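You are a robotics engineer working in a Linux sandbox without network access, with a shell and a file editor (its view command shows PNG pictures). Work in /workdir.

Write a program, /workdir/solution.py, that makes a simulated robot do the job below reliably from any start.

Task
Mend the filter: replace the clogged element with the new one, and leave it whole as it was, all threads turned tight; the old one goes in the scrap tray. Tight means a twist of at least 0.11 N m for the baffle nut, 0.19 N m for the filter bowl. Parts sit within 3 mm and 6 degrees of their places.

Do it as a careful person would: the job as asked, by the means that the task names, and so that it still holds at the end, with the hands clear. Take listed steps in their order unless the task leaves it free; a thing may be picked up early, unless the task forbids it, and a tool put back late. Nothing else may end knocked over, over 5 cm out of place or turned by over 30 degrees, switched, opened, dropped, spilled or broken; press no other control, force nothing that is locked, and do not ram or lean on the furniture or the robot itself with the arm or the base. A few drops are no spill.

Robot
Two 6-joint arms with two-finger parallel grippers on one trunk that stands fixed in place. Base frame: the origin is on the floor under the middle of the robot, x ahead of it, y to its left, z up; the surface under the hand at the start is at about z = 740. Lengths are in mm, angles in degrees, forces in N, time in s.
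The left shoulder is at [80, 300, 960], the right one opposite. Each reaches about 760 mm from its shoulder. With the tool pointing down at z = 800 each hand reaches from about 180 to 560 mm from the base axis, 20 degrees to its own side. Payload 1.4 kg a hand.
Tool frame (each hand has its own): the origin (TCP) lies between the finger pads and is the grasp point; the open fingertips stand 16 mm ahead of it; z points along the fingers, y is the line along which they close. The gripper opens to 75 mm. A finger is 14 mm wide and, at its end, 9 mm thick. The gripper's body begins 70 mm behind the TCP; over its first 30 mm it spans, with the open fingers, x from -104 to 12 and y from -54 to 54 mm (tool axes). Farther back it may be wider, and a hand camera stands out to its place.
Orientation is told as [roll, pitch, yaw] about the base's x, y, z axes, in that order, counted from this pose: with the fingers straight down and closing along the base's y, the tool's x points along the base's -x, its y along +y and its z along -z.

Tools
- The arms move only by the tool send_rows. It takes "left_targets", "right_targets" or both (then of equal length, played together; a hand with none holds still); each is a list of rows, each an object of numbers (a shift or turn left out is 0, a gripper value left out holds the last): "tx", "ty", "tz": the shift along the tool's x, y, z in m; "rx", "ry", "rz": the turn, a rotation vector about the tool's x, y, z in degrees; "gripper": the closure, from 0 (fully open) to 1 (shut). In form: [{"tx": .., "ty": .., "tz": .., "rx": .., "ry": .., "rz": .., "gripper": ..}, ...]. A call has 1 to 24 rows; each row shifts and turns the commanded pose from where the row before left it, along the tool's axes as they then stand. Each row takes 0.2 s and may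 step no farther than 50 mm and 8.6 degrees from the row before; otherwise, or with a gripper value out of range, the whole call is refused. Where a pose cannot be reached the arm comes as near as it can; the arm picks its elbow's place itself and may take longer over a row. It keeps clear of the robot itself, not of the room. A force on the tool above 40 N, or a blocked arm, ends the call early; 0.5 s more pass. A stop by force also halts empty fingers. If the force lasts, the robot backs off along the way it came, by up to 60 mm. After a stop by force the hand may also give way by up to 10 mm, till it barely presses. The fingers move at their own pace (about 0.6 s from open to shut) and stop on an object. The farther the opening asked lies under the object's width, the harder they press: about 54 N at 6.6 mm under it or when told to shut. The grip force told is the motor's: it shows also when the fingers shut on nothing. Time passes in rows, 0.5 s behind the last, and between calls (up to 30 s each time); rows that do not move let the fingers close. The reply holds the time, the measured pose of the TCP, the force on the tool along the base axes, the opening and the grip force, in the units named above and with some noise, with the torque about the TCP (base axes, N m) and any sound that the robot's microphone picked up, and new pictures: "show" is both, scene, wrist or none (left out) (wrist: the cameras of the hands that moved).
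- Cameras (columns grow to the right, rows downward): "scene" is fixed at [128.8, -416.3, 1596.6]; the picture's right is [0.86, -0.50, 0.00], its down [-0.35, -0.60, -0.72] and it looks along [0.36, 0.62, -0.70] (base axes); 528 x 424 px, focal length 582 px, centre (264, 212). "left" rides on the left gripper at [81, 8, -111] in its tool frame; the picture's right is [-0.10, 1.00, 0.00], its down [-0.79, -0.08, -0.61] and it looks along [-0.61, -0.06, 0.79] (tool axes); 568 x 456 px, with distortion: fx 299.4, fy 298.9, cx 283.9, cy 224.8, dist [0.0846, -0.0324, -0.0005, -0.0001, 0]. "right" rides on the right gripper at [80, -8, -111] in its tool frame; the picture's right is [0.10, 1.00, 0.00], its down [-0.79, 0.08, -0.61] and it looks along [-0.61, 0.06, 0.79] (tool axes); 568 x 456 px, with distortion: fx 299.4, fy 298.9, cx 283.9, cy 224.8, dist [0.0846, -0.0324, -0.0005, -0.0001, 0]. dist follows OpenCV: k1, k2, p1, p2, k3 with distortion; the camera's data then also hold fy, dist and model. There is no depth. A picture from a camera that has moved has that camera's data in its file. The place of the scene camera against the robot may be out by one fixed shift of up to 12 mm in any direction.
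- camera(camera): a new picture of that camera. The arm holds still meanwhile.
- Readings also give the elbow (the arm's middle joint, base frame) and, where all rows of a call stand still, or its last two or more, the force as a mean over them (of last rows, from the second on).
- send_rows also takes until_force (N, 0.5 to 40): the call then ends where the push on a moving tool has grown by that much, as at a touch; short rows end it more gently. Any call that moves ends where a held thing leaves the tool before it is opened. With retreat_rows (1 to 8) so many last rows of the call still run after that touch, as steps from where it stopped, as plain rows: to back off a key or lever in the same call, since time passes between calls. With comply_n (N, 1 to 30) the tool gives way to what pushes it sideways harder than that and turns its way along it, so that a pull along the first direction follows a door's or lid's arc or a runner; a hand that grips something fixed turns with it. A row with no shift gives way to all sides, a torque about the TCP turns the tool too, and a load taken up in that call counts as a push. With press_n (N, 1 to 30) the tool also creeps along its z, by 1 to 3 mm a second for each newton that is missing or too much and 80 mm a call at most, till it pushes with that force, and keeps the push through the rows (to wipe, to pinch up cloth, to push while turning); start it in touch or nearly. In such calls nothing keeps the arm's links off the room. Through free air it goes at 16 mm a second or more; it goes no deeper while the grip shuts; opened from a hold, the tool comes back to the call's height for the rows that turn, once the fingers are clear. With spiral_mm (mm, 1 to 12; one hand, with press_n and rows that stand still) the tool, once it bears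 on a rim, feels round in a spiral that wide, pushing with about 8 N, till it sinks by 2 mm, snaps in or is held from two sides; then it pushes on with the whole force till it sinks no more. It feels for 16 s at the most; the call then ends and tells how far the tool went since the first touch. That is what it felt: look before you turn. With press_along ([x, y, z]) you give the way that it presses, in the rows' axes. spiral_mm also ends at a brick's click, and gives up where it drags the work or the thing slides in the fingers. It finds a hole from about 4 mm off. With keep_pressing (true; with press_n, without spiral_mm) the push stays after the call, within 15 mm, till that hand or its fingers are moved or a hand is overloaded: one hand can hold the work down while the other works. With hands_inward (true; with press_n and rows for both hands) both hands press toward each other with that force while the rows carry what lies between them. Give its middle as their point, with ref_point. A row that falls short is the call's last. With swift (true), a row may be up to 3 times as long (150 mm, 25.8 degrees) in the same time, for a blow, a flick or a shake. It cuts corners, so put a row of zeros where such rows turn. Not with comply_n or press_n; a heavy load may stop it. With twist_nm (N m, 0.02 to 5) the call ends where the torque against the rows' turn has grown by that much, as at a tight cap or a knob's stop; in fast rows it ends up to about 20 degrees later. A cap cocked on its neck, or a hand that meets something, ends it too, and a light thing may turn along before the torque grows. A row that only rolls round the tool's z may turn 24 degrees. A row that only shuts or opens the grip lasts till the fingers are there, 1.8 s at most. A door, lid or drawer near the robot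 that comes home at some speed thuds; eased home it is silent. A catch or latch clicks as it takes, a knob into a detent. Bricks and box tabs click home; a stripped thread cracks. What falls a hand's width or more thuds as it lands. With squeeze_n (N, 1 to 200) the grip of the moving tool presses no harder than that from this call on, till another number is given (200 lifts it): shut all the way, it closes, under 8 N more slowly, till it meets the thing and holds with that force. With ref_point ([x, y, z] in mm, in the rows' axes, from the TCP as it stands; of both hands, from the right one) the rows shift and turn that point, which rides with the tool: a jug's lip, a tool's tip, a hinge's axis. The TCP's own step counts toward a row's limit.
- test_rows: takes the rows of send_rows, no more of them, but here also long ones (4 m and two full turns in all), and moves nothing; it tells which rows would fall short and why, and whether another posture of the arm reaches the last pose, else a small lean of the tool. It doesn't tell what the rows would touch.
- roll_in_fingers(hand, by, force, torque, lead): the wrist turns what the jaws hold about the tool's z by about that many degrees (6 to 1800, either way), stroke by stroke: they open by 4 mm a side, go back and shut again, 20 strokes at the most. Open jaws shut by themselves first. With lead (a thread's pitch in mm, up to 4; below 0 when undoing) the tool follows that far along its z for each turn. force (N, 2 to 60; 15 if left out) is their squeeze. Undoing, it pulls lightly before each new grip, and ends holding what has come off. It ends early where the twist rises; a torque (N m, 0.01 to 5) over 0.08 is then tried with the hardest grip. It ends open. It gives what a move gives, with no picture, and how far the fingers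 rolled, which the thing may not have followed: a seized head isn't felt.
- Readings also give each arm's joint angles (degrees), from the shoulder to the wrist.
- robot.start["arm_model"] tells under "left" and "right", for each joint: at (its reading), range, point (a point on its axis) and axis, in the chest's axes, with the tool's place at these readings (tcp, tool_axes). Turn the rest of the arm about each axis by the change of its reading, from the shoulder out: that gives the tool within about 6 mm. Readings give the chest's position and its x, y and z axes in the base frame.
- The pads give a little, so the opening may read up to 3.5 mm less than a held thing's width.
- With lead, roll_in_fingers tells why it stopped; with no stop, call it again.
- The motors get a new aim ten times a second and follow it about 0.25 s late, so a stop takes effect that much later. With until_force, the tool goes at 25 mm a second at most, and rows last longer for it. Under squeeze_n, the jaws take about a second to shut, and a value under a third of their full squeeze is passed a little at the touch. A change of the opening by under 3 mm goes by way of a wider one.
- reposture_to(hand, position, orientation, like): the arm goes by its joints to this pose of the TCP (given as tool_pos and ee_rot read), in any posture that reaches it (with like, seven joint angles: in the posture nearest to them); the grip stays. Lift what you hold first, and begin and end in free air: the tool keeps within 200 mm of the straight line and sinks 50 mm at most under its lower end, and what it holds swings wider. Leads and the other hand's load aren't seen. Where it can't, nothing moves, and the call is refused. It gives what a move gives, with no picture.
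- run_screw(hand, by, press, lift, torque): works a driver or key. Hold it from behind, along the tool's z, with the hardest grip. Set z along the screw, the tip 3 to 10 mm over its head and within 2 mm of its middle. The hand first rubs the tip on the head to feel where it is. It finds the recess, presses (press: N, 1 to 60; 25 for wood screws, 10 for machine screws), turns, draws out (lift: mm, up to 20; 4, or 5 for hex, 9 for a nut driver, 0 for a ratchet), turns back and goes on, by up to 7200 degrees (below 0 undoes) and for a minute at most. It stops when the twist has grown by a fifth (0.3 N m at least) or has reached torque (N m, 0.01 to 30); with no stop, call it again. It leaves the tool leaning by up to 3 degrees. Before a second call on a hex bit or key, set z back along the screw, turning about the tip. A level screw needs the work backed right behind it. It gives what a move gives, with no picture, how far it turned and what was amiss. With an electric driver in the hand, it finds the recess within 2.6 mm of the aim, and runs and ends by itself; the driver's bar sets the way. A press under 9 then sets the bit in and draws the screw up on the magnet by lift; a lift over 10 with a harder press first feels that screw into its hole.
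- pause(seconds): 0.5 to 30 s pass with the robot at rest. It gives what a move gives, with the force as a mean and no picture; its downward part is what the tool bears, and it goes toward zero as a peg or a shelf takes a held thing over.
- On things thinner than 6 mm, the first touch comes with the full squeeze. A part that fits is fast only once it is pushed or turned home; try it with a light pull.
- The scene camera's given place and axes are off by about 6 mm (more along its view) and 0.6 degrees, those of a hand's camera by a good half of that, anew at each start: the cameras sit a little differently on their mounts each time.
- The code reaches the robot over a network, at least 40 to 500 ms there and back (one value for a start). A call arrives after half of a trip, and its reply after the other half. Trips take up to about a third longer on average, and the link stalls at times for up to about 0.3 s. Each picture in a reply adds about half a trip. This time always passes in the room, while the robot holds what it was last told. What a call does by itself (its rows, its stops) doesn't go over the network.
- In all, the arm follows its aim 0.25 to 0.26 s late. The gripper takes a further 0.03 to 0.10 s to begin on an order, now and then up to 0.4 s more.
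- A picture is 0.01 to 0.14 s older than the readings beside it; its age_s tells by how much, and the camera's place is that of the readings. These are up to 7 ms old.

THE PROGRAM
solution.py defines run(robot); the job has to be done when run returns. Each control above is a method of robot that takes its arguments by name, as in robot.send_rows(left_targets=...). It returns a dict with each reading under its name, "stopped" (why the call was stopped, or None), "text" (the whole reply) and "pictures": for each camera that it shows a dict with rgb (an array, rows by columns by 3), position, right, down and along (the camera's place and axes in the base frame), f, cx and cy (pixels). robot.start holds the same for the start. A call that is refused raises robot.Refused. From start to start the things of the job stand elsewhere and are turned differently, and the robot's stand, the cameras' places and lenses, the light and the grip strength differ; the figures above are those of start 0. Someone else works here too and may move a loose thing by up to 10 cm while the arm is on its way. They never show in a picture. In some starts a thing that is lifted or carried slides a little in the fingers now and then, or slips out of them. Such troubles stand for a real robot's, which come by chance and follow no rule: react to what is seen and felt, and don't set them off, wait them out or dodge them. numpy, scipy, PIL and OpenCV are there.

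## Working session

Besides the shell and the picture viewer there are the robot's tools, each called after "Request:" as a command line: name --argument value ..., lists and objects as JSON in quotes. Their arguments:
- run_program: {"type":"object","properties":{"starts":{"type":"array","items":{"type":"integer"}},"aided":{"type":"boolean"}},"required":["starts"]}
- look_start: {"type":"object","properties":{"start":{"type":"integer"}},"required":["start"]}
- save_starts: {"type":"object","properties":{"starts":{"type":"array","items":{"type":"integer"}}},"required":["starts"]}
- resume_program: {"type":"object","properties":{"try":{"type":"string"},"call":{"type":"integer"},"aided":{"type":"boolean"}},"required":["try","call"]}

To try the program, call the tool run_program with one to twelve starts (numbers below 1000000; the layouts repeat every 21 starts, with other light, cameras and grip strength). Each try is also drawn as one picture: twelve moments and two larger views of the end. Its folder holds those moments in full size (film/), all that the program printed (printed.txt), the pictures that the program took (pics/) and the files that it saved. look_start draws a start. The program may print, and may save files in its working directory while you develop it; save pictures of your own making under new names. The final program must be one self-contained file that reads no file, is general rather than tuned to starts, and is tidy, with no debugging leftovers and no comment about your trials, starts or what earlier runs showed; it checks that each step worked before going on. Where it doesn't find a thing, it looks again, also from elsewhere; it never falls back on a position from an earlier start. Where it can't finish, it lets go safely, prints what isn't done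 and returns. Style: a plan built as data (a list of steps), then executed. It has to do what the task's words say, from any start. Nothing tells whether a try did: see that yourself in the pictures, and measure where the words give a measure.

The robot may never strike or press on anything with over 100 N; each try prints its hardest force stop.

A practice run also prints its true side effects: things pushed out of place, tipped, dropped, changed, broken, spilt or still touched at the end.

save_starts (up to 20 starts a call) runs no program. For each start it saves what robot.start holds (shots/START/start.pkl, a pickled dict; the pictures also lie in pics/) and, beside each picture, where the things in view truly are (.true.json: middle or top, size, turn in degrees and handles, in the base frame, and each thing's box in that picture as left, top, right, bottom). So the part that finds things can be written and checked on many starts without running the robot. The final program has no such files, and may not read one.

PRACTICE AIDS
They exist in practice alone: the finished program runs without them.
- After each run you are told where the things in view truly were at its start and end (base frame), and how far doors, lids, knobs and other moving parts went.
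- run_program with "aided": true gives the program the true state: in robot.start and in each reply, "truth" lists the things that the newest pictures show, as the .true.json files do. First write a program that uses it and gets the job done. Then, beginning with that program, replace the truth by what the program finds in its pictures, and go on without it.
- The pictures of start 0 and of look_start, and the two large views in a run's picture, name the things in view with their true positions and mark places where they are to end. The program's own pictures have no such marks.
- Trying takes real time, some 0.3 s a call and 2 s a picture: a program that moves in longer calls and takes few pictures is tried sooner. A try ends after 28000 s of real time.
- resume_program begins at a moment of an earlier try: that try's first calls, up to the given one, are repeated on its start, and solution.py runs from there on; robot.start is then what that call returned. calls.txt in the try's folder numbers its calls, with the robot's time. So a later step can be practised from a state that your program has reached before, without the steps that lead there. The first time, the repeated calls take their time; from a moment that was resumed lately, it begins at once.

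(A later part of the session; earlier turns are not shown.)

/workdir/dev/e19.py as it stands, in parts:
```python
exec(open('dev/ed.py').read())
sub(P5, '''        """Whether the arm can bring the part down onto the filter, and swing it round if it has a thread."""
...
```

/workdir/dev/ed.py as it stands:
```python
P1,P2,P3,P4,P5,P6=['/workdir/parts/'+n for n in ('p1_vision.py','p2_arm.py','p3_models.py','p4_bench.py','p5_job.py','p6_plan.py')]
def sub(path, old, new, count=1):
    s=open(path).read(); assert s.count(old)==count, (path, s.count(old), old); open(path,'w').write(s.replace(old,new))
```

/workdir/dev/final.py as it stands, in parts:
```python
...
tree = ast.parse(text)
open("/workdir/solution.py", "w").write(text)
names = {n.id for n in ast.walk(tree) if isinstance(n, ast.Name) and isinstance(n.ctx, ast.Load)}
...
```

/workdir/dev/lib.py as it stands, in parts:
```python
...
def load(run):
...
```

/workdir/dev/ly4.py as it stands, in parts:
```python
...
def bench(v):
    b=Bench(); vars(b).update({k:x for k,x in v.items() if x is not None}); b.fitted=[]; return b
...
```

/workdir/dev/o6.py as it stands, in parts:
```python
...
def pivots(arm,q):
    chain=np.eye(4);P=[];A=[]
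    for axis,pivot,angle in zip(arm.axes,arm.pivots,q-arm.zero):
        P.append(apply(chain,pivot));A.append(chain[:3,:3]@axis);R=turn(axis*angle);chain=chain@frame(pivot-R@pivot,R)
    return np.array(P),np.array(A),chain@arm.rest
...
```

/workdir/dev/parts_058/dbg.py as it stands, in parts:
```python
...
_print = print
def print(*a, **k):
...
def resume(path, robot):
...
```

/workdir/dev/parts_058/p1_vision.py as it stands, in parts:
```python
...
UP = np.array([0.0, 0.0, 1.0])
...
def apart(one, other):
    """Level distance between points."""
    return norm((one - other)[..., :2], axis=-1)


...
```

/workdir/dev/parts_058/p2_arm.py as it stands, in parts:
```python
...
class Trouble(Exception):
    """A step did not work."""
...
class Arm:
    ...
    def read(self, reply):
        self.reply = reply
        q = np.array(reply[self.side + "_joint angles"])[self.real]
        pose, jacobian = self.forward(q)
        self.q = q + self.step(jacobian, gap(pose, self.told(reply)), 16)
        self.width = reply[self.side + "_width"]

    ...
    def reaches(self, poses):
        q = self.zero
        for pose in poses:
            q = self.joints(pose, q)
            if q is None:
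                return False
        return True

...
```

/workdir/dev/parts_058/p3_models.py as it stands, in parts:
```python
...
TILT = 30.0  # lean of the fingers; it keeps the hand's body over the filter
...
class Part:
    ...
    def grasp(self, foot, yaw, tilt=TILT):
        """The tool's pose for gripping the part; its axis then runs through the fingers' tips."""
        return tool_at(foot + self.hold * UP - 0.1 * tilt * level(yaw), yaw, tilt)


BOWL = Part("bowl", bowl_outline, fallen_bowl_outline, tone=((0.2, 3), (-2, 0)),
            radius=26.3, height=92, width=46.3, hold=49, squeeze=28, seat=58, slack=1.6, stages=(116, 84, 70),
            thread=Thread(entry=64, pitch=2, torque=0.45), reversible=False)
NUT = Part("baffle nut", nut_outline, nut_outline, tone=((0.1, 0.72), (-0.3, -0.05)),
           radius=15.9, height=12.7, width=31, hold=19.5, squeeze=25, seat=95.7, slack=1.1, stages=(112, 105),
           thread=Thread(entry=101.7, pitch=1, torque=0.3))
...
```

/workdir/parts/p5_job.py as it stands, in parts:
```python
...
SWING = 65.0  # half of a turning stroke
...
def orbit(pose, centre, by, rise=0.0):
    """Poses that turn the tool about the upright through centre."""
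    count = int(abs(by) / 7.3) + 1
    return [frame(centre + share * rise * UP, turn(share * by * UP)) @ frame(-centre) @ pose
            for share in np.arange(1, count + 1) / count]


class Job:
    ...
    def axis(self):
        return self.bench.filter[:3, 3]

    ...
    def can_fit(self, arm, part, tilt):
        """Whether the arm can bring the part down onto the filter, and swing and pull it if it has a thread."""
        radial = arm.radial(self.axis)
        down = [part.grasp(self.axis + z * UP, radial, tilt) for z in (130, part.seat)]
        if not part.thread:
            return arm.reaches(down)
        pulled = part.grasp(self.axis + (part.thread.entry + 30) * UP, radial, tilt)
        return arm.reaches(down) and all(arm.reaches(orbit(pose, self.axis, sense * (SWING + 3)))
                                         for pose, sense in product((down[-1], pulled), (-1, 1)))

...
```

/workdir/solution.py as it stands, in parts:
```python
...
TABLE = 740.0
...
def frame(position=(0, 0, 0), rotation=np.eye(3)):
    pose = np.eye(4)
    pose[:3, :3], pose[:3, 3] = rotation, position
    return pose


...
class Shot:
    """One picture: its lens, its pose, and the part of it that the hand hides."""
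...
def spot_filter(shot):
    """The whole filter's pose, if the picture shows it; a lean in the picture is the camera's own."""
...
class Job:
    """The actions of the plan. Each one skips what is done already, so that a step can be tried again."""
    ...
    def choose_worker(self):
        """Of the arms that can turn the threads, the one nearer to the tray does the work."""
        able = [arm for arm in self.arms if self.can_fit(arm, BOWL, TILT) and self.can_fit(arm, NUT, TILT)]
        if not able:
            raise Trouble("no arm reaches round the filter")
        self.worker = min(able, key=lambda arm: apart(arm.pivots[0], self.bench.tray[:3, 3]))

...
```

```bash
cd /workdir && cat dev/lib.py | head -40; cat > dev/cf.py <<'EOF'
exec(open('/workdir/dev/lib.py').read())
def old(self, arm, part, tilt):
    radial = arm.radial(self.axis)
    down = [part.grasp(self.axis + z * UP, radial, tilt) for z in (130, part.seat)]
    return arm.reaches(down) and (not part.thread or all(
        arm.reaches(orbit(down[-1], self.axis, sense * (SWING + 3))) for sense in (-1, 1)))
seen={}
for p in sorted(glob.glob('/workdir/runs/0[45]*/cp_6_fetch.pkl'))[-30:]+sorted(glob.glob('/workdir/runs/054*/cp_0_choose_worker.pkl')):
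    try: j=resume(p.split('runs/')[1],None)
    except Exception as e: continue
    key=tuple((j.axis[:2]/25).round().astype(int)*25)
    if seen.setdefault(key,0)>=3: continue
    seen[key]+=1
    txt=f"{p.split('/')[-2]} {j.axis[:2].round()}"
    for arm in j.arms:
        txt+=f' | {arm.side} '
        for part in (BOWL,NUT):
            txt+=' '+part.name[-4:]+':'
            for tilt in (TILT,20,38):
                txt+=f'{int(old(j,arm,part,tilt))}{int(j.can_fit(arm,part,tilt))} '
    _print(txt,flush=True)
EOF
timeout 80 python3 dev/cf.py
```

```text
import pickle,sys,glob
for f in sorted(glob.glob('/workdir/parts/p*.py'))+['/workdir/parts/dbg.py']: exec(compile(open(f).read(),f,'exec'))
class Fake:
    def __init__(s,start): s.start=start
def start_of(n): return pickle.load(open(f'/workdir/shots/{n}/start.pkl','rb'))
def load(run):
    p=glob.glob(f'/workdir/runs/{run}/log.pkl') or glob.glob(f'/workdir/runs/{run}*/log.pkl')
    d=pickle.load(open(p[0],'rb'))
    b=p[0].replace('log.pkl','shots.bin')
    if os.path.exists(b):
        f=open(b,'rb')
        for r in d['shots']:
            a,h=pickle.load(f);r['shot']['rgb']=cv2.imdecode(a,-1);r['shot']['hidden']=cv2.imdecode(h,-1)
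    return d
def shot_of(rec):
    v=rec['shot'];s=Shot(dict(rgb=v['rgb'],f=v['focal'][0],fy=v['focal'][1],cx=v['centre'][0],cy=v['centre'][1],dist=v['dist'],right=v['pose'][:3,0],down=v['pose'][:3,1],along=v['pose'][:3,2],position=v['pose'][:3,3]));s.hidden=v['hidden'];return s
def draw(rgb,Es,k=3,box=None,txt=''):
    im=cv2.resize((255*(rgb/255)**.7).astype(np.uint8),None,fx=k,fy=k,interpolation=cv2.INTER_CUBIC)
    for uv,col in Es:
        for p in uv:
            if np.abs(p).max()<2000: cv2.circle(im,tuple(np.round(((p+.5)*k-.5)*8).astype(int)),7,col,-1,cv2.LINE_AA,3)
    im=im if box is None else im[int(box[1]*k):int(box[3]*k),int(box[0]*k):int(box[2]*k)].copy()
    cv2.putText(im,txt,(3,14),0,.5,(255,255,0),1);return im
def sheet(ims,n,name='/workdir/dev/z.png'):
    ims=list(ims)+[np.zeros_like(ims[0])]*(-len(ims)%n)
    cv2.imwrite(name,np.vstack([np.hstack(ims[i:i+n]) for i in range(0,len(ims),n)])[...,::-1])
def dots(debug):
    if debug is None: return []
    a,b,g=debug;return [(a[g],(0,255,0)),(a[~g],(255,0,0))]
042_start132 [434. -74.] | left  bowl:11 11 11   nut:11 11 11  | right  bowl:11 11 11   nut:11 11 11 
042_start133 [502.  72.] | left  bowl:11 11 11   nut:11 11 11  | right  bowl:00 00 00   nut:00 00 00 
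042_start134 [430. -70.] | left  bowl:11 11 11   nut:11 11 11  | right  bowl:11 11 11   nut:11 11 11 
042_start135 [439. -57.] | left  bowl:11 11 11   nut:11 10 11  | right  bowl:11 11 11   nut:11 11 11 
042_start136 [437. -54.] | left  bowl:11 11 11   nut:11 11 11  | right  bowl:11 11 11   nut:11 11 11 
042_start137 [436. -56.] | left  bowl:11 11 11   nut:11 11 11  | right  bowl:11 11 11   nut:11 11 11 
042_start138 [440. -55.] | left  bowl:11 10 11   nut:11 10 11  | right  bowl:11 11 11   nut:11 11 11 
042_start139 [500.  18.] | left  bowl:11 10 11   nut:11 10 11  | right  bowl:10 00 11   nut:10 00 11 
042_start140 [499.  14.] | left  bowl:11 11 11   nut:11 10 11  | right  bowl:10 00 11   nut:00 00 10 
046_start112 [501.  72.] | left  bowl:11 11 11   nut:11 11 11  | right  bowl:00 00 00   nut:00 00 00 
046_start117 [441. -55.] | left  bowl:11 10 11   nut:11 10 11  | right  bowl:11 11 11   nut:11 11 11 
046_start151 [500. 117.] | left  bowl:11 11 11   nut:11 11 11  | right  bowl:00 00 00   nut:00 00 00 
046_start153 [429. -62.] | left  bowl:11 11 11   nut:11 11 11  | right  bowl:11 11 11   nut:11 11 11 
046_start154 [501.  73.] | left  bowl:11 11 11   nut:11 11 11  | right  bowl:00 00 00   nut:00 00 00 
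046_start155 [429. -69.] | left  bowl:11 11 11   nut:11 11 11  | right  bowl:11 11 11   nut:11 11 11 
046_start160 [501.  19.] | left  bowl:11 10 11   nut:11 10 11  | right  bowl:10 00 11   nut:10 00 11 
048_start0 [502. 118.] | left  bowl:11 11 11   nut:11 11 11  | right  bowl:00 00 00   nut:00 00 00 
050_start168 [503. 118.] | left  bowl:11 11 11   nut:11 11 11  | right  bowl:00 00 00   nut:00 00 00 
```

```bash
cd /workdir && cat > dev/cf2.py <<'EOF'
exec(open('/workdir/dev/lib.py').read())
for p in ('042_start139','042_start138'):
    j=resume(p+'/cp_6_fetch.pkl',None)
    arm=[a for a in j.arms if a.side=='left'][0]; r=arm.radial(j.axis)
    for part in (BOWL,NUT):
        _print(p,part.name,[(h,s,int(arm.reaches(orbit(part.grasp(j.axis+(part.thread.entry+h)*UP,r,20),j.axis,s*(SWING+3))))) for h in (0,16,30) for s in (-1,1)])
EOF
timeout 40 python3 dev/cf2.py
```

```text
042_start139 bowl [(0, -1, 1), (0, 1, 1), (16, -1, 0), (16, 1, 0), (30, -1, 0), (30, 1, 0)]
042_start139 baffle nut [(0, -1, 1), (0, 1, 1), (16, -1, 0), (16, 1, 0), (30, -1, 0), (30, 1, 0)]
042_start138 bowl [(0, -1, 1), (0, 1, 1), (16, -1, 1), (16, 1, 1), (30, -1, 0), (30, 1, 0)]
042_start138 baffle nut [(0, -1, 1), (0, 1, 1), (16, -1, 1), (16, 1, 0), (30, -1, 0), (30, 1, 0)]
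```

```bash
cd /workdir && cp solution.py dev/final_059.py && cp -r parts dev/parts_059 && python3 -c "import ast;ast.parse(open('solution.py').read());print('ok')" && grep -c "note_\|pickle\|open(" solution.py
```

```text
ok
0
```

Request:
run_program --starts '[208,209,210,211,212,215,216,217,218,219,223,224]' --aided false

```text
start 208: the program ran to its end; ended at 1008 s after 412 calls; force stops 0; side effects: none; picture: runs/059_start208/film.png
truly, at the start (base frame, mm): element middle [402.0, 29.0, 756.0], turned 141.0 degrees; baffle nut middle [437.0, -55.0, 842.0], turned -135.0 degrees; filter bowl middle [437.0, -55.0, 844.0], turned -135.0 degrees; clogged element middle [437.0, -55.0, 820.0], turned -135.0 degrees; scrap tray top [600.0, 65.0, 744.0], turned -135.0 degrees; leaflet middle [640.0, -325.0, 873.0], turned -141.0 degrees; scrap tray middle [600.0, 65.0, 757.0], turned -135.0 degrees
truly, at the end (base frame, mm): element middle [437.0, -56.0, 820.0], turned 149.0 degrees; baffle nut middle [437.0, -55.0, 842.0], turned -170.0 degrees; filter bowl middle [437.0, -55.0, 844.0], turned -114.0 degrees; clogged element middle [601.0, 58.0, 760.0], turned -101.0 degrees; scrap tray top [600.0, 65.0, 744.0], turned -135.0 degrees; leaflet middle [640.0, -325.0, 873.0], turned -141.0 degrees
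The filter is mended.

start 209: the program ran to its end; ended at 71 s after 49 calls; force stops 0; side effects: none; picture: runs/059_start209/film.png
truly, at the start (base frame, mm): element middle [494.0, -188.0, 756.0], turned 7.0 degrees; baffle nut middle [498.0, 20.0, 842.0], turned -90.0 degrees; filter bowl middle [498.0, 20.0, 844.0], turned -90.0 degrees; clogged element middle [498.0, 20.0, 820.0], turned -90.0 degrees; scrap tray top [528.0, 220.0, 744.0], turned -90.0 degrees; scrap tray middle [528.0, 220.0, 757.0], turned -90.0 degrees; feed cylinder middle [498.0, -633.0, 754.0], turned -90.0 degrees; light sensor middle [652.0, -590.0, 761.0], turned -90.0 degrees; leaflet middle [796.0, -105.0, 873.0], turned -75.0 degrees
truly, at the end (base frame, mm): element middle [494.0, -188.0, 756.0], turned 7.0 degrees; baffle nut middle [498.0, 20.0, 842.0], turned -90.0 degrees; filter bowl middle [498.0, 20.0, 844.0], turned -90.0 degrees; clogged element middle [498.0, 20.0, 820.0], turned -90.0 degrees; scrap tray top [528.0, 220.0, 744.0], turned -90.0 degrees; scrap tray middle [528.0, 220.0, 757.0], turned -90.0 degrees; feed cylinder middle [498.0, -633.0, 754.0], turned -90.0 degrees
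Trouble at 'survey the bench': no arm reaches round the filter.
Trouble at 'survey the bench': a pose is out of the left arm's reach.
Trouble at 'survey the bench': a pose is out of the left arm's reach.
Trouble at 'survey the bench': a pose is out of the left arm's reach.
Trouble at 'survey the bench': a pose is out of the left arm's reach.
Trouble at 'survey the bench': a pose is out of the left arm's reach.
Trouble at 'survey the bench': a pose is out of the left arm's reach.
Trouble at 'survey the bench': a pose is out of the left arm's reach.
Not done: survey the bench; unscrew the bowl; unscrew the baffle nut; scrap the clogged element; fit the new element; screw the baffle nut on; screw the bowl on; take the hands away.

start 210: the program ran to its end; ended at 1012 s after 403 calls; force stops 0; side effects: none; picture: runs/059_start210/film.png
truly, at the start (base frame, mm): element middle [517.0, 20.0, 756.0], turned -23.0 degrees; baffle nut middle [498.0, 120.0, 842.0], turned -90.0 degrees; filter bowl middle [498.0, 120.0, 844.0], turned -90.0 degrees; clogged element middle [498.0, 120.0, 820.0], turned -90.0 degrees; scrap tray top [528.0, 320.0, 744.0], turned -90.0 degrees; scrap tray middle [528.0, 320.0, 757.0], turned -90.0 degrees; feed cylinder middle [498.0, -533.0, 754.0], turned -90.0 degrees; leaflet middle [718.0, 111.0, 873.0], turned -91.0 degrees; light sensor middle [652.0, -555.0, 761.0], turned -90.0 degrees; pusher middle [588.0, -597.0, 752.0], turned -90.0 degrees
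truly, at the end (base frame, mm): element middle [497.0, 120.0, 820.0], turned 23.0 degrees; baffle nut middle [498.0, 120.0, 842.0], turned -127.0 degrees; filter bowl middle [498.0, 120.0, 844.0], turned -64.0 degrees; clogged element middle [531.0, 314.0, 760.0], turned -36.0 degrees; scrap tray top [528.0, 320.0, 744.0], turned -90.0 degrees; scrap tray middle [528.0, 320.0, 757.0], turned -90.0 degrees; feed cylinder middle [498.0, -533.0, 754.0], turned -90.0 degrees
The filter is mended.

start 211: the program ran to its end; ended at 976 s after 405 calls; force stops 0; side effects: none; picture: runs/059_start211/film.png
truly, at the start (base frame, mm): element middle [461.0, 63.0, 756.0], turned -168.0 degrees; baffle nut middle [437.0, -55.0, 842.0], turned -135.0 degrees; filter bowl middle [437.0, -55.0, 844.0], turned -135.0 degrees; clogged element middle [437.0, -55.0, 820.0], turned -135.0 degrees; scrap tray top [600.0, 65.0, 744.0], turned -135.0 degrees; leaflet middle [625.0, -158.0, 873.0], turned -133.0 degrees; scrap tray middle [600.0, 65.0, 757.0], turned -135.0 degrees
truly, at the end (base frame, mm): element middle [437.0, -55.0, 820.0], turned -177.0 degrees; baffle nut middle [437.0, -55.0, 842.0], turned -168.0 degrees; filter bowl middle [437.0, -55.0, 844.0], turned -113.0 degrees; clogged element middle [602.0, 61.0, 760.0], turned -101.0 degrees; scrap tray top [600.0, 65.0, 744.0], turned -135.0 degrees
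The filter is mended.

start 212: the program ran to its end; ended at 1054 s after 441 calls; force stops 0; side effects: none; picture: runs/059_start212/film.png
truly, at the start (base frame, mm): element middle [556.0, -30.0, 756.0], turned -156.0 degrees; baffle nut middle [498.0, 120.0, 842.0], turned -90.0 degrees; filter bowl middle [498.0, 120.0, 844.0], turned -90.0 degrees; clogged element middle [498.0, 120.0, 820.0], turned -90.0 degrees; scrap tray top [528.0, 320.0, 744.0], turned -90.0 degrees; scrap tray middle [528.0, 320.0, 757.0], turned -90.0 degrees; feed cylinder middle [498.0, -533.0, 754.0], turned -90.0 degrees; light sensor middle [652.0, -555.0, 761.0], turned -90.0 degrees; pusher middle [588.0, -597.0, 752.0], turned -90.0 degrees
truly, at the end (base frame, mm): element middle [498.0, 119.0, 820.0], turned -134.0 degrees; baffle nut middle [498.0, 120.0, 842.0], turned -128.0 degrees; filter bowl middle [498.0, 120.0, 844.0], turned -61.0 degrees; clogged element middle [534.0, 318.0, 760.0], turned -111.0 degrees; scrap tray top [528.0, 320.0, 744.0], turned -90.0 degrees; scrap tray middle [528.0, 320.0, 757.0], turned -90.0 degrees; feed cylinder middle [498.0, -533.0, 754.0], turned -90.0 degrees
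The filter is mended.

start 215: the program ran to its end; ended at 1203 s after 427 calls; force stops 0; side effects: none; picture: runs/059_start215/film.png
truly, at the start (base frame, mm): element middle [533.0, -249.0, 756.0], turned -97.0 degrees; baffle nut middle [498.0, 20.0, 842.0], turned -90.0 degrees; filter bowl middle [498.0, 20.0, 844.0], turned -90.0 degrees; clogged element middle [498.0, 20.0, 820.0], turned -90.0 degrees; scrap tray top [528.0, 220.0, 744.0], turned -90.0 degrees; scrap tray middle [528.0, 220.0, 757.0], turned -90.0 degrees; feed cylinder middle [498.0, -633.0, 754.0], turned -90.0 degrees; light sensor middle [652.0, -590.0, 761.0], turned -90.0 degrees
truly, at the end (base frame, mm): element middle [498.0, 19.0, 820.0], turned -93.0 degrees; baffle nut middle [498.0, 20.0, 842.0], turned -116.0 degrees; filter bowl middle [498.0, 20.0, 844.0], turned -58.0 degrees; clogged element middle [524.0, 220.0, 760.0], turned -96.0 degrees; scrap tray top [528.0, 220.0, 744.0], turned -90.0 degrees; scrap tray middle [528.0, 220.0, 757.0], turned -90.0 degrees
Trouble at 'screw the bowl on': the left arm stopped: stopped in row 8 (left hand): the held thing left the tool; the commanded pose is now the measured one.
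The filter is mended.

start 216: the program ran to its end; ended at 1021 s after 413 calls; force stops 0; side effects: none; picture: runs/059_start216/film.png
truly, at the start (base frame, mm): element middle [401.0, -158.0, 756.0], turned 10.0 degrees; baffle nut middle [437.0, -55.0, 842.0], turned -135.0 degrees; filter bowl middle [437.0, -55.0, 844.0], turned -135.0 degrees; clogged element middle [437.0, -55.0, 820.0], turned -135.0 degrees; scrap tray top [600.0, 65.0, 744.0], turned -135.0 degrees; leaflet middle [566.0, -350.0, 873.0], turned -134.0 degrees; scrap tray middle [600.0, 65.0, 757.0], turned -135.0 degrees; light sensor middle [115.0, -595.0, 761.0], turned -135.0 degrees
truly, at the end (base frame, mm): element middle [437.0, -56.0, 820.0], turned -5.0 degrees; baffle nut middle [437.0, -55.0, 842.0], turned -153.0 degrees; filter bowl middle [437.0, -55.0, 844.0], turned -112.0 degrees; clogged element middle [599.0, 60.0, 760.0], turned -160.0 degrees; scrap tray top [600.0, 65.0, 744.0], turned -135.0 degrees; leaflet middle [566.0, -350.0, 873.0], turned -134.0 degrees; light sensor middle [115.0, -595.0, 761.0], turned -135.0 degrees; feed cylinder middle [-24.0, -517.0, 754.0], turned -135.0 degrees; light sensor middle [69.0, -641.0, 761.0], turned -135.0 degrees
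The filter is mended.

start 217: the program ran to its end; ended at 1020 s after 421 calls; force stops 0; side effects: none; picture: runs/059_start217/film.png
truly, at the start (base frame, mm): element middle [448.0, -176.0, 756.0], turned -10.0 degrees; baffle nut middle [498.0, 70.0, 842.0], turned -90.0 degrees; filter bowl middle [498.0, 70.0, 844.0], turned -90.0 degrees; clogged element middle [498.0, 70.0, 820.0], turned -90.0 degrees; scrap tray top [528.0, 270.0, 744.0], turned -90.0 degrees; scrap tray middle [528.0, 270.0, 757.0], turned -90.0 degrees; feed cylinder middle [498.0, -583.0, 754.0], turned -90.0 degrees; light sensor middle [652.0, -605.0, 761.0], turned -90.0 degrees; pusher middle [588.0, -647.0, 752.0], turned -90.0 degrees
truly, at the end (base frame, mm): element middle [498.0, 71.0, 820.0], turned -12.0 degrees; baffle nut middle [498.0, 70.0, 842.0], turned -106.0 degrees; filter bowl middle [498.0, 70.0, 844.0], turned -58.0 degrees; clogged element middle [526.0, 267.0, 760.0], turned -21.0 degrees; scrap tray top [528.0, 270.0, 744.0], turned -90.0 degrees; scrap tray middle [528.0, 270.0, 757.0], turned -90.0 degrees; feed cylinder middle [498.0, -583.0, 754.0], turned -90.0 degrees
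The filter is mended.

start 218: the program ran to its end; ended at 1138 s after 421 calls; force stops 0; side effects: none; picture: runs/059_start218/film.png
truly, at the start (base frame, mm): element middle [356.0, 65.0, 756.0], turned 172.0 degrees; baffle nut middle [437.0, -55.0, 842.0], turned -135.0 degrees; filter bowl middle [437.0, -55.0, 844.0], turned -135.0 degrees; clogged element middle [437.0, -55.0, 820.0], turned -135.0 degrees; scrap tray top [600.0, 65.0, 744.0], turned -135.0 degrees; scrap tray middle [600.0, 65.0, 757.0], turned -135.0 degrees; leaflet middle [728.0, -203.0, 873.0], turned -123.0 degrees
truly, at the end (base frame, mm): element middle [437.0, -56.0, 820.0], turned 153.0 degrees; baffle nut middle [437.0, -55.0, 842.0], turned -170.0 degrees; filter bowl middle [437.0, -55.0, 844.0], turned -111.0 degrees; clogged element middle [602.0, 59.0, 760.0], turned -100.0 degrees; scrap tray top [600.0, 65.0, 744.0], turned -135.0 degrees
Trouble at 'fit the new element': the new element has been moved.
The filter is mended.

start 219: the program ran to its end; ended at 991 s after 412 calls; force stops 0; side effects: none; picture: runs/059_start219/film.png
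truly, at the start (base frame, mm): element middle [369.0, -175.0, 756.0], turned -159.0 degrees; baffle nut middle [437.0, -55.0, 842.0], turned -135.0 degrees; filter bowl middle [437.0, -55.0, 844.0], turned -135.0 degrees; clogged element middle [437.0, -55.0, 820.0], turned -135.0 degrees; scrap tray top [600.0, 65.0, 744.0], turned -135.0 degrees; scrap tray middle [600.0, 65.0, 757.0], turned -135.0 degrees; leaflet middle [714.0, -178.0, 873.0], turned -129.0 degrees
truly, at the end (base frame, mm): element middle [437.0, -55.0, 820.0], turned -149.0 degrees; baffle nut middle [437.0, -55.0, 842.0], turned -165.0 degrees; filter bowl middle [437.0, -55.0, 844.0], turned -111.0 degrees; clogged element middle [604.0, 69.0, 760.0], turned -144.0 degrees; scrap tray top [600.0, 65.0, 744.0], turned -135.0 degrees
Trouble at 'unscrew the baffle nut': the left arm stopped: stopped in row 6 (left hand): the held thing left the tool; the commanded pose is now the measured one.
The filter is mended.

start 223: the program ran to its end; ended at 1069 s after 424 calls; force stops 0; side effects: none; picture: runs/059_start223/film.png
truly, at the start (base frame, mm): element middle [451.0, -237.0, 756.0], turned 166.0 degrees; baffle nut middle [498.0, 20.0, 842.0], turned -90.0 degrees; filter bowl middle [498.0, 20.0, 844.0], turned -90.0 degrees; clogged element middle [498.0, 20.0, 820.0], turned -90.0 degrees; scrap tray top [528.0, 220.0, 744.0], turned -90.0 degrees; scrap tray middle [528.0, 220.0, 757.0], turned -90.0 degrees; feed cylinder middle [498.0, -633.0, 754.0], turned -90.0 degrees; light sensor middle [652.0, -590.0, 761.0], turned -90.0 degrees
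truly, at the end (base frame, mm): element middle [497.0, 20.0, 820.0], turned 169.0 degrees; baffle nut middle [498.0, 20.0, 842.0], turned -122.0 degrees; filter bowl middle [498.0, 20.0, 844.0], turned -59.0 degrees; clogged element middle [532.0, 226.0, 760.0], turned -97.0 degrees; scrap tray top [528.0, 220.0, 744.0], turned -90.0 degrees; scrap tray middle [528.0, 220.0, 757.0], turned -90.0 degrees
The filter is mended.

start 224: the program ran to its end; ended at 1139 s after 429 calls; force stops 0; side effects: none; picture: runs/059_start224/film.png
truly, at the start (base frame, mm): element middle [535.0, -184.0, 756.0], turned 24.0 degrees; baffle nut middle [498.0, 20.0, 842.0], turned -90.0 degrees; filter bowl middle [498.0, 20.0, 844.0], turned -90.0 degrees; scrap tray top [528.0, 220.0, 744.0], turned -90.0 degrees; scrap tray middle [528.0, 220.0, 757.0], turned -90.0 degrees; light sensor middle [652.0, -590.0, 761.0], turned -90.0 degrees
truly, at the end (base frame, mm): element middle [498.0, 20.0, 820.0], turned 21.0 degrees; baffle nut middle [498.0, 20.0, 842.0], turned -126.0 degrees; filter bowl middle [498.0, 20.0, 844.0], turned -146.0 degrees; clogged element middle [530.0, 224.0, 760.0], turned -96.0 degrees; scrap tray top [528.0, 220.0, 744.0], turned -90.0 degrees; scrap tray middle [528.0, 220.0, 757.0], turned -90.0 degrees
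Trouble at 'unscrew the bowl': the left arm stopped: stopped in row 1 (left hand): the held thing left the tool; the commanded pose is now the measured one.
Trouble at 'screw the bowl on': the bowl doesn't stand where it was put.
The filter is mended.
```

```bash
cd /workdir; sed -n 160,196p parts/p5_job.py; head -c 2500 runs/059_start209/calls.txt; echo; ls runs/059_start209 runs/059_start209/pics | head -50; ls -l --time-style=full-iso runs/059_start2*/film.png | awk '{print $7,$9}'; sed -n '/^def run/,$p' solution.py
```

```text
    # ---- the survey

    def get_ready(self):
        for arm in self.arms:
            arm.sync()
            arm.move(shifted(arm.pose, [-30, 0, 70]))
            self.rest(arm)
            arm.find_fingers(arm.look())

    def find_filter(self):
        if self.bench.filter is None:
            self.bench.filter = self.hunt("filter", spot_filter)

    def map_bench(self):
        """Maps the table round the filter, and finds the tray and the new element."""
        bench = self.bench
        for offset in ((-40, 150, 0), (-70, 0, 0), (-40, -150, 0)):
            shot = self.peer(apply(bench.filter, offset))
            if shot is not None:
                tray, element = bench.spot_tray(shot), bench.spot_part(shot, ELEMENT)
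                bench.tray = bench.tray if tray is None else tray
                if element is not None:
                    bench.spots[ELEMENT] = element[:3, 3]
        if bench.tray is None:
            bench.tray = self.hunt("scrap tray", bench.spot_tray)
        if ELEMENT not in bench.spots:
            self.find(ELEMENT)

    def choose_worker(self):
        """Of the arms that can turn the threads, the one nearer to the tray does the work."""
        able = [arm for arm in self.arms if self.can_fit(arm, BOWL, TILT) and self.can_fit(arm, NUT, TILT)]
        if not able:
            raise Trouble("no arm reaches round the filter")
        self.worker = min(able, key=lambda arm: apart(arm.pivots[0], self.bench.tray[:3, 3]))

    def can_fit(self, arm, part, tilt):
1 1.3 s reposture_to
2 3.2 s send_rows
3 5.8 s send_rows
4 6.0 s camera
5 7.0 s reposture_to
6 8.8 s send_rows
7 11.5 s send_rows
8 11.6 s camera
9 15.3 s send_rows
10 15.4 s camera
11 19.2 s send_rows
12 19.3 s camera
13 22.7 s send_rows
14 22.8 s camera
15 27.3 s send_rows
16 30.4 s send_rows
17 30.5 s camera
18 33.8 s pause
19 34.6 s reposture_to
20 35.8 s send_rows
21 36.7 s reposture_to
22 38.4 s pause
23 39.2 s reposture_to
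24 40.4 s send_rows
25 41.3 s reposture_to
26 43.0 s pause
27 43.9 s reposture_to
28 45.1 s send_rows
29 45.9 s reposture_to
30 47.6 s pause
31 48.5 s reposture_to
32 49.7 s send_rows
33 50.5 s reposture_to
34 52.2 s pause
35 53.1 s reposture_to
36 54.3 s send_rows
37 55.1 s reposture_to
38 56.9 s pause
39 57.7 s reposture_to
40 58.9 s send_rows
41 59.8 s reposture_to
42 61.5 s pause
43 62.4 s reposture_to
44 63.6 s send_rows
45 64.4 s reposture_to
46 66.2 s pause
47 67.0 s reposture_to
48 68.2 s send_rows
49 71.3 s send_rows

runs/059_start209:
calls.txt
film
film.png
pics
printed.txt
solution.py

runs/059_start209/pics:
000_left.json
000_left.png
000_right.json
000_right.png
000_scene.json
000_scene.png
005_left.json
005_left.png
010_right.json
010_right.png
012_left.json
012_left.png
015_left.json
015_left.png
017_left.json
017_left.png
021_right.json
021_right.png
00:00:00.000000000 runs/059_start208/film.png
00:00:00.000000000 runs/059_start209/film.png
00:00:00.000000000 runs/059_start210/film.png
00:00:00.000000000 runs/059_start211/film.png
00:00:00.000000000 runs/059_start212/film.png
00:00:00.000000000 runs/059_start215/film.png
00:00:00.000000000 runs/059_start216/film.png
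00:00:00.000000000 runs/059_start217/film.png
00:00:00.000000000 runs/059_start218/film.png
00:00:00.000000000 runs/059_start219/film.png
00:00:00.000000000 runs/059_start223/film.png
00:00:00.000000000 runs/059_start224/film.png
def run(robot):
    job = Job(robot)
    for number, step in enumerate(PLAN):
        if not carry_out(job, step):
            carry_out(job, Step("let go safely", (Job.recover, Job.finish)))
            print("Not done: " + "; ".join(left.name for left in PLAN[number:]) + ".")
            return
    print("The filter is mended.")
```

View /workdir/runs/059_start209/film.png

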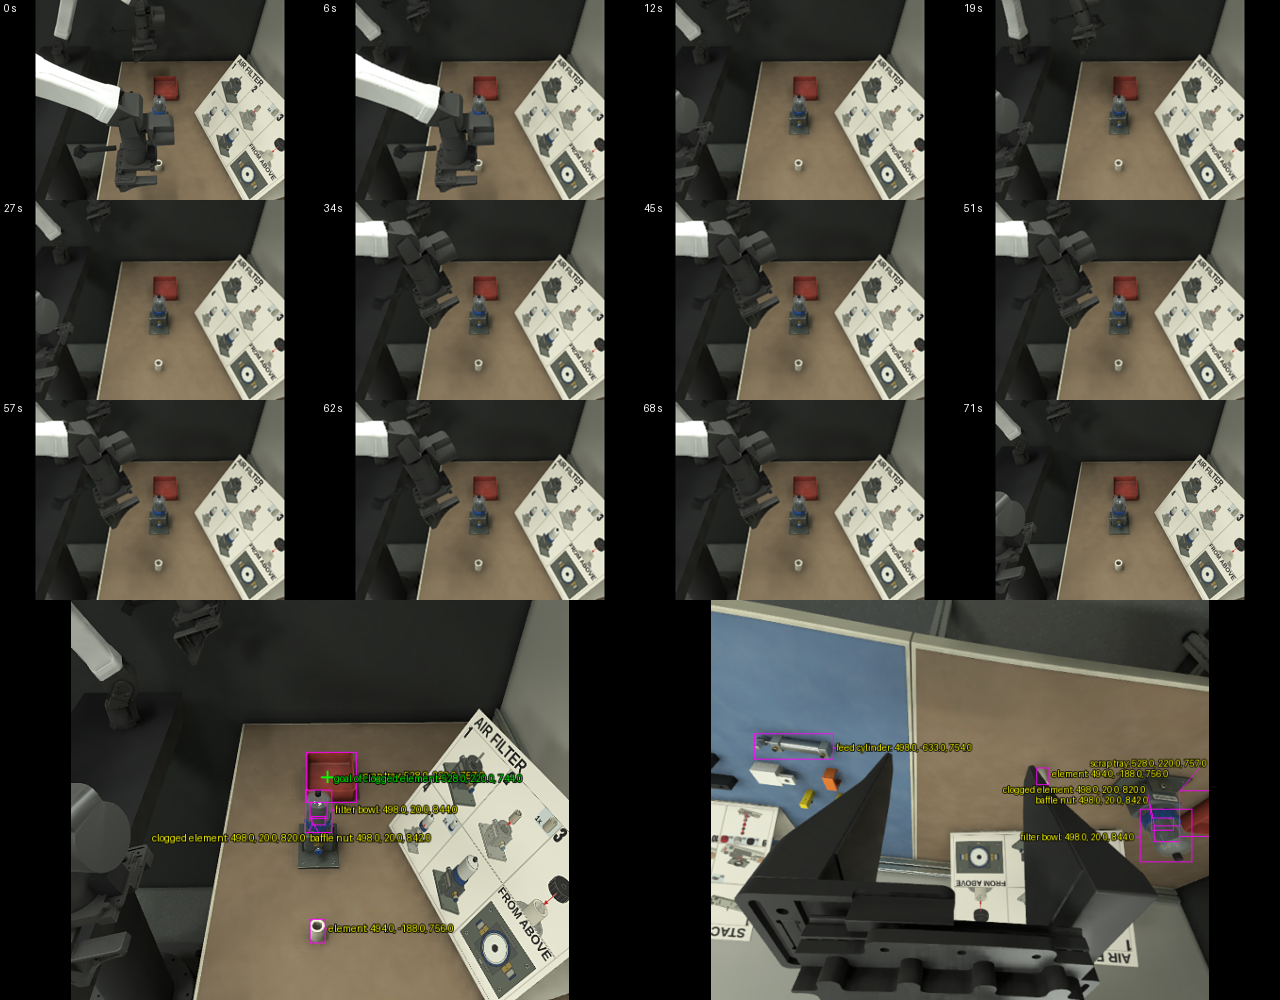

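```bash
cd /workdir && cat > dev/e20.py <<'EOF'
exec(open('dev/ed.py').read())
sub(P5, '''        able = [arm for arm in self.arms if self.can_fit(arm, BOWL, TILT) and self.can_fit(arm, NUT, TILT)]
        if not able:
            raise Trouble("no arm reaches round the filter")
        self.worker = min(able, key=lambda arm: apart(arm.pivots[0], self.bench.tray[:3, 3]))

    def can_fit(self, arm, part, tilt):
''', '''        for pull in (PULL, -PULL):      # the filter's place is known only roughly as yet
            able = [arm for arm in self.arms if all(self.can_fit(arm, part, TILT, pull) for part in (BOWL, NUT))]
            if able:
                self.worker = min(able, key=lambda arm: apart(arm.pivots[0], self.bench.tray[:3, 3]))
                return
        raise Trouble("no arm reaches round the filter")

    def can_fit(self, arm, part, tilt, pull=PULL):
''')
sub(P5, "self.axis + (part.thread.entry + 30) * UP", "self.axis + max(part.thread.entry + pull, part.seat) * UP")
EOF
python3 dev/e20.py; grep -n "^SWING\|^TILT\|^LOOK\|PULL" parts/*.py; grep -n "^PLAN" -A14 parts/*.py; grep -n "def hunt" -A22 parts/p5_job.py; grep -n "def spot_filter" -A25 parts/*.py; grep -n "def __init__" -A16 parts/p5_job.py; ls runs/059_start215/pics/*.png | wc -l; cat runs/059_start209/pics/012_left.json
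```

```text
parts/p3_models.py:5:TILT = 30.0  # lean of the fingers; it keeps the hand's body over the filter
parts/p5_job.py:5:SWING = 65.0  # half of a turning stroke
parts/p5_job.py:8:LOOK = 120.0  # height from which the hand looks at a place before it goes down
parts/p5_job.py:191:        for pull in (PULL, -PULL):      # the filter's place is known only roughly as yet
parts/p5_job.py:198:    def can_fit(self, arm, part, tilt, pull=PULL):
parts/p6_plan.py:14:PLAN = [
parts/p6_plan.py-15-    Step("survey the bench", (Job.get_ready, Job.find_filter, Job.map_bench, Job.choose_worker)),
parts/p6_plan.py-16-    Step("unscrew the bowl", (Job.take_off, Job.set_aside), (BOWL,)),
parts/p6_plan.py-17-    Step("unscrew the baffle nut", (Job.take_off, Job.set_aside), (NUT,)),
parts/p6_plan.py-18-    Step("scrap the clogged element", (Job.take_off, Job.fetch, Job.scrap), (CLOGGED,)),
parts/p6_plan.py-19-    Step("fit the new element", PUT_ON + (Job.leave_seated,), (ELEMENT,)),
parts/p6_plan.py-20-    Step("screw the baffle nut on", SCREW_ON, (NUT,)),
parts/p6_plan.py-21-    Step("screw the bowl on", SCREW_ON, (BOWL,)),
parts/p6_plan.py-22-    Step("take the hands away", (Job.finish,)),
parts/p6_plan.py-23-]
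parts/p6_plan.py-24-TRIES = 8
parts/p6_plan.py-25-
parts/p6_plan.py-26-
parts/p6_plan.py-27-def carry_out(job, step):
parts/p6_plan.py-28-    """Does a step, with further tries after a trouble; tells whether it is done."""
133:    def hunt(self, name, spot_it, hint=None):
134-        """Looks round the bench, nearest to the hint first, till spot_it finds the thing in a picture."""
135-        points = [np.array([x, y, TABLE]) for x, y in SURVEY]
136-        if hint is not None:
137-            points = [hint] + sorted(points, key=lambda point: apart(point, hint))
138-        for point in points:
139-            shot = self.peer(point)
140-            found = None if shot is None else spot_it(shot)
141-            if found is not None:
142-                return found
143-        raise Trouble(f"the {name} can't be found")
144-
145-    def find(self, part):
146-        """Looks for a loose part, enters it in the map and tells its pose."""
147-        bench = self.bench
148-        pose = self.hunt(part.name, lambda shot: bench.spot_part(shot, part, fallen=True), bench.spots.get(part))
149-        bench.spots[part] = part.spot_under(pose)
150-        note_text(f"found {part.name} at {bench.spots[part]} axis {pose[:3, 2]}")
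151-        if part is CLOGGED and bench.in_tray(bench.spots[part]):
152-            bench.scrapped.append(part)
153-        return pose
154-
155-    def on_filter(self, shot, part, height):
parts/p4_bench.py:16:def spot_filter(shot):
parts/p4_bench.py-17-    """The whole filter's pose, if the picture shows it; a lean in the picture is the camera's own."""
parts/p4_bench.py-18-    for spot in likely_spots(shot, seated_bowl_outline, 2):
parts/p4_bench.py-19-        bowl = fit_near(shot, seated_bowl_outline, frame(spot), [8, 8, 1, 1, 1, 0.01], 6)
parts/p4_bench.py-20-        if bowl.share > 0.8 and bowl.count > 35:
parts/p4_bench.py-21-            spot = np.r_[bowl.pose[:2, 3], TABLE]
parts/p4_bench.py-22-            yaws = heading(spot - shot.pose[:3, 3]) + np.arange(-90, 91, 10)
parts/p4_bench.py-23-            fits = [fit_near(shot, whole_outline, frame(spot, turn(yaw * UP)), [5, 5, 4, 2, 2, 6], 0) for yaw in yaws]
parts/p4_bench.py-24-            best = max(fits, key=lambda fit: fit.merit)
parts/p4_bench.py-25-            if best.share > 0.75 and best.count > 70:
parts/p4_bench.py-26-                eye = shot.pose[:3, 3]
parts/p4_bench.py-27-                upright = frame(eye, turn(np.degrees(np.cross(best.pose[:3, 2], UP)))) @ frame(-eye) @ best.pose
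parts/p4_bench.py-28-                return frame(np.r_[upright[:2, 3], TABLE], turn(heading(upright[:3, 0]) * UP))
parts/p4_bench.py-29-    return None
parts/p4_bench.py-30-
parts/p4_bench.py-31-
parts/p4_bench.py-32-def resting(shot, part, pose, expected=True):
parts/p4_bench.py-33-    """The fit of a part that the picture shows at rest near the pose, or None.
parts/p4_bench.py-34-
parts/p4_bench.py-35-    Where it is expected, either a clear outline or bare ground round it will do; elsewhere it takes both.
parts/p4_bench.py-36-    """
parts/p4_bench.py-37-    posture = frame(rotation=pose[:3, :3])
parts/p4_bench.py-38-    spread = [8, 8, 4, 2, 2, 0.01] if is_upright(pose) else [8, 8, 4, 4, 4, 15]
parts/p4_bench.py-39-    fit = fit_near(shot, part.outline_at(posture), frame(pose[:3, 3]), spread, 30)
parts/p4_bench.py-40-    fit.pose = frame(fit.pose[:3, 3], turn(fit.x[5] * UP)) @ posture
parts/p4_bench.py-41-    signs = fit.share > 0.75 and fit.count > 26, shot.bare_round(part.spot_under(fit.pose), part.room(pose))
40:    def __init__(self, robot):
41-        self.robot = robot
42-        self.arms = [Arm(robot, side) for side in ("left", "right")]
43-        self.bench = Bench()
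44-        self.worker = None  # the arm that turns the threads
45-        self.active = None  # the arm that is over the bench
46-        self.lost = None  # a part whose place is unknown
47-        self.misfit = None  # a part that is on the filter, but not as it should be
48-        self.tried = []  # the grasps that have been tried since a part was last picked up
49-
50-    @property
51-    def axis(self):
52-        return self.bench.filter[:3, 3]
53-
54-    def holder(self, part):
55-        return next((arm for arm in self.arms if arm.load is part), None)
56-
98
{"position": [268.6, 205.5, 1076.2], "right": [0.5411, 0.8406, 0.0214], "down": [0.5093, -0.3479, 0.7872], "along": [0.6691, -0.4151, -0.6164], "f": 299.4, "cx": 283.9, "cy": 224.8, "fy": 298.9, "dist": [0.0846, -0.0324, -0.0005, -0.0001, 0], "model": "radial", "age_s": 0.013}
```

Request:
save_starts --starts '[209]'

```text
shots/209: start.pkl, pics/000_scene.true.json, pics/000_right.true.json, pics/000_left.true.json
```

```bash
cd /workdir && cat > dev/e21.py <<'EOF'
exec(open('dev/ed.py').read())
sub(P5, "for pull in (PULL, -PULL):      # the filter's place is known only roughly as yet", "for pull in (True, False):  # room to pull is not insisted on while the filter's place is known only roughly")
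sub(P5, "tilt, pull=PULL):", "tilt, pull=True):")
sub(P5, '''        pulled = part.grasp(self.axis + max(part.thread.entry + pull, part.seat) * UP, radial, tilt)
        return arm.reaches(down) and all(arm.reaches(orbit(pose, self.axis, sense * (SWING + 3)))
                                         for pose, sense in product((down[-1], pulled), (-1, 1)))
''', '''        poses = [down[-1]] + pull * [part.grasp(self.axis + (part.thread.entry + 30) * UP, radial, tilt)]
        return arm.reaches(down) and all(arm.reaches(orbit(pose, self.axis, sense * (SWING + 3)))
                                         for pose, sense in product(poses, (-1, 1)))
''')
EOF
python3 dev/e21.py && python3 dev/final.py && diff dev/final_059.py solution.py
cat > dev/r209.py <<'EOF'
import pickle, json, numpy as np, cv2
exec(open('/workdir/solution.py').read())
class Fake:
    def __init__(s, start): s.start = start
j = Job(Fake(pickle.load(open('/workdir/shots/209/start.pkl', 'rb'))))
d = json.load(open('/workdir/runs/059_start209/pics/012_left.json'))
d['rgb'] = cv2.imread('/workdir/runs/059_start209/pics/012_left.png')[..., ::-1].copy()
j.bench.tray = frame(np.array([528., 220, TABLE]))
cands = [frame(np.array([498., 20, TABLE]))]
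try:
    f = spot_filter(Shot(d))
    if f is not None: cands.append(f)
except Exception as e: print('replay', repr(e))
for f in cands:
    j.bench.filter = f
    print(j.axis.round(), [(a.side, pull, [j.can_fit(a, p, TILT, pull) for p in (BOWL, NUT)]) for a in j.arms for pull in (True, False)])
    j.choose_worker(); print('worker', j.worker.side, flush=True)
EOF
timeout 25 python3 dev/r209.py
```

```text
unused: []
undefined: []
long lines: [] total 1735
1253,1256c1253,1258
<         able = [arm for arm in self.arms if self.can_fit(arm, BOWL, TILT) and self.can_fit(arm, NUT, TILT)]
<         if not able:
<             raise Trouble("no arm reaches round the filter")
<         self.worker = min(able, key=lambda arm: apart(arm.pivots[0], self.bench.tray[:3, 3]))
---
>         for pull in (True, False):  # room to pull is not insisted on while the filter's place is known only roughly
>             able = [arm for arm in self.arms if all(self.can_fit(arm, part, TILT, pull) for part in (BOWL, NUT))]
>             if able:
>                 self.worker = min(able, key=lambda arm: apart(arm.pivots[0], self.bench.tray[:3, 3]))
>                 return
>         raise Trouble("no arm reaches round the filter")
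1258c1260
<     def can_fit(self, arm, part, tilt):
---
>     def can_fit(self, arm, part, tilt, pull=True):
1264c1266
<         pulled = part.grasp(self.axis + (part.thread.entry + 30) * UP, radial, tilt)
---
>         poses = [down[-1]] + pull * [part.grasp(self.axis + (part.thread.entry + 30) * UP, radial, tilt)]
1266c1268
<                                          for pose, sense in product((down[-1], pulled), (-1, 1)))
---
>                                          for pose, sense in product(poses, (-1, 1)))
[498.  20. 740.] [('left', True, [True, True]), ('left', False, [True, True]), ('right', True, [False, False]), ('right', False, [True, True])]
worker left
[500.  13. 740.] [('left', True, [True, True]), ('left', False, [True, True]), ('right', True, [False, False]), ('right', False, [True, True])]
worker left
```

Request:
run_program --starts '[209]' --aided false

```text
start 209: the program ran to its end; ended at 774 s after 317 calls; force stops 0; side effects: none; picture: runs/061_start209/film.png
truly, at the start (base frame, mm): element middle [494.0, -188.0, 756.0], turned 7.0 degrees; baffle nut middle [498.0, 20.0, 842.0], turned -90.0 degrees; filter bowl middle [498.0, 20.0, 844.0], turned -90.0 degrees; clogged element middle [498.0, 20.0, 820.0], turned -90.0 degrees; scrap tray top [528.0, 220.0, 744.0], turned -90.0 degrees; scrap tray middle [528.0, 220.0, 757.0], turned -90.0 degrees; feed cylinder middle [498.0, -633.0, 754.0], turned -90.0 degrees; light sensor middle [652.0, -590.0, 761.0], turned -90.0 degrees; leaflet middle [796.0, -105.0, 873.0], turned -75.0 degrees
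truly, at the end (base frame, mm): element middle [498.0, 21.0, 820.0], turned 3.0 degrees; baffle nut middle [391.0, 6.0, 746.0], turned -101.0 degrees; filter bowl middle [394.0, 162.0, 786.0], turned -74.0 degrees; clogged element middle [536.0, 223.0, 760.0], turned -88.0 degrees; scrap tray top [528.0, 220.0, 744.0], turned -90.0 degrees; scrap tray middle [528.0, 220.0, 757.0], turned -90.0 degrees; feed cylinder middle [498.0, -633.0, 754.0], turned -90.0 degrees
Trouble at 'screw the baffle nut on': the left arm stopped: stopped in row 9 (left hand): the held thing left the tool; the commanded pose is now the measured one.
Trouble at 'screw the baffle nut on': no hand can get at the baffle nut.
Trouble at 'screw the baffle nut on': no hand can get at the baffle nut.
Trouble at 'screw the baffle nut on': no hand can get at the baffle nut.
Trouble at 'screw the baffle nut on': no hand can get at the baffle nut.
Trouble at 'screw the baffle nut on': no hand can get at the baffle nut.
Trouble at 'screw the baffle nut on': no hand can get at the baffle nut.
Trouble at 'screw the baffle nut on': no hand can get at the baffle nut.
Not done: screw the baffle nut on; screw the bowl on; take the hands away.
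```

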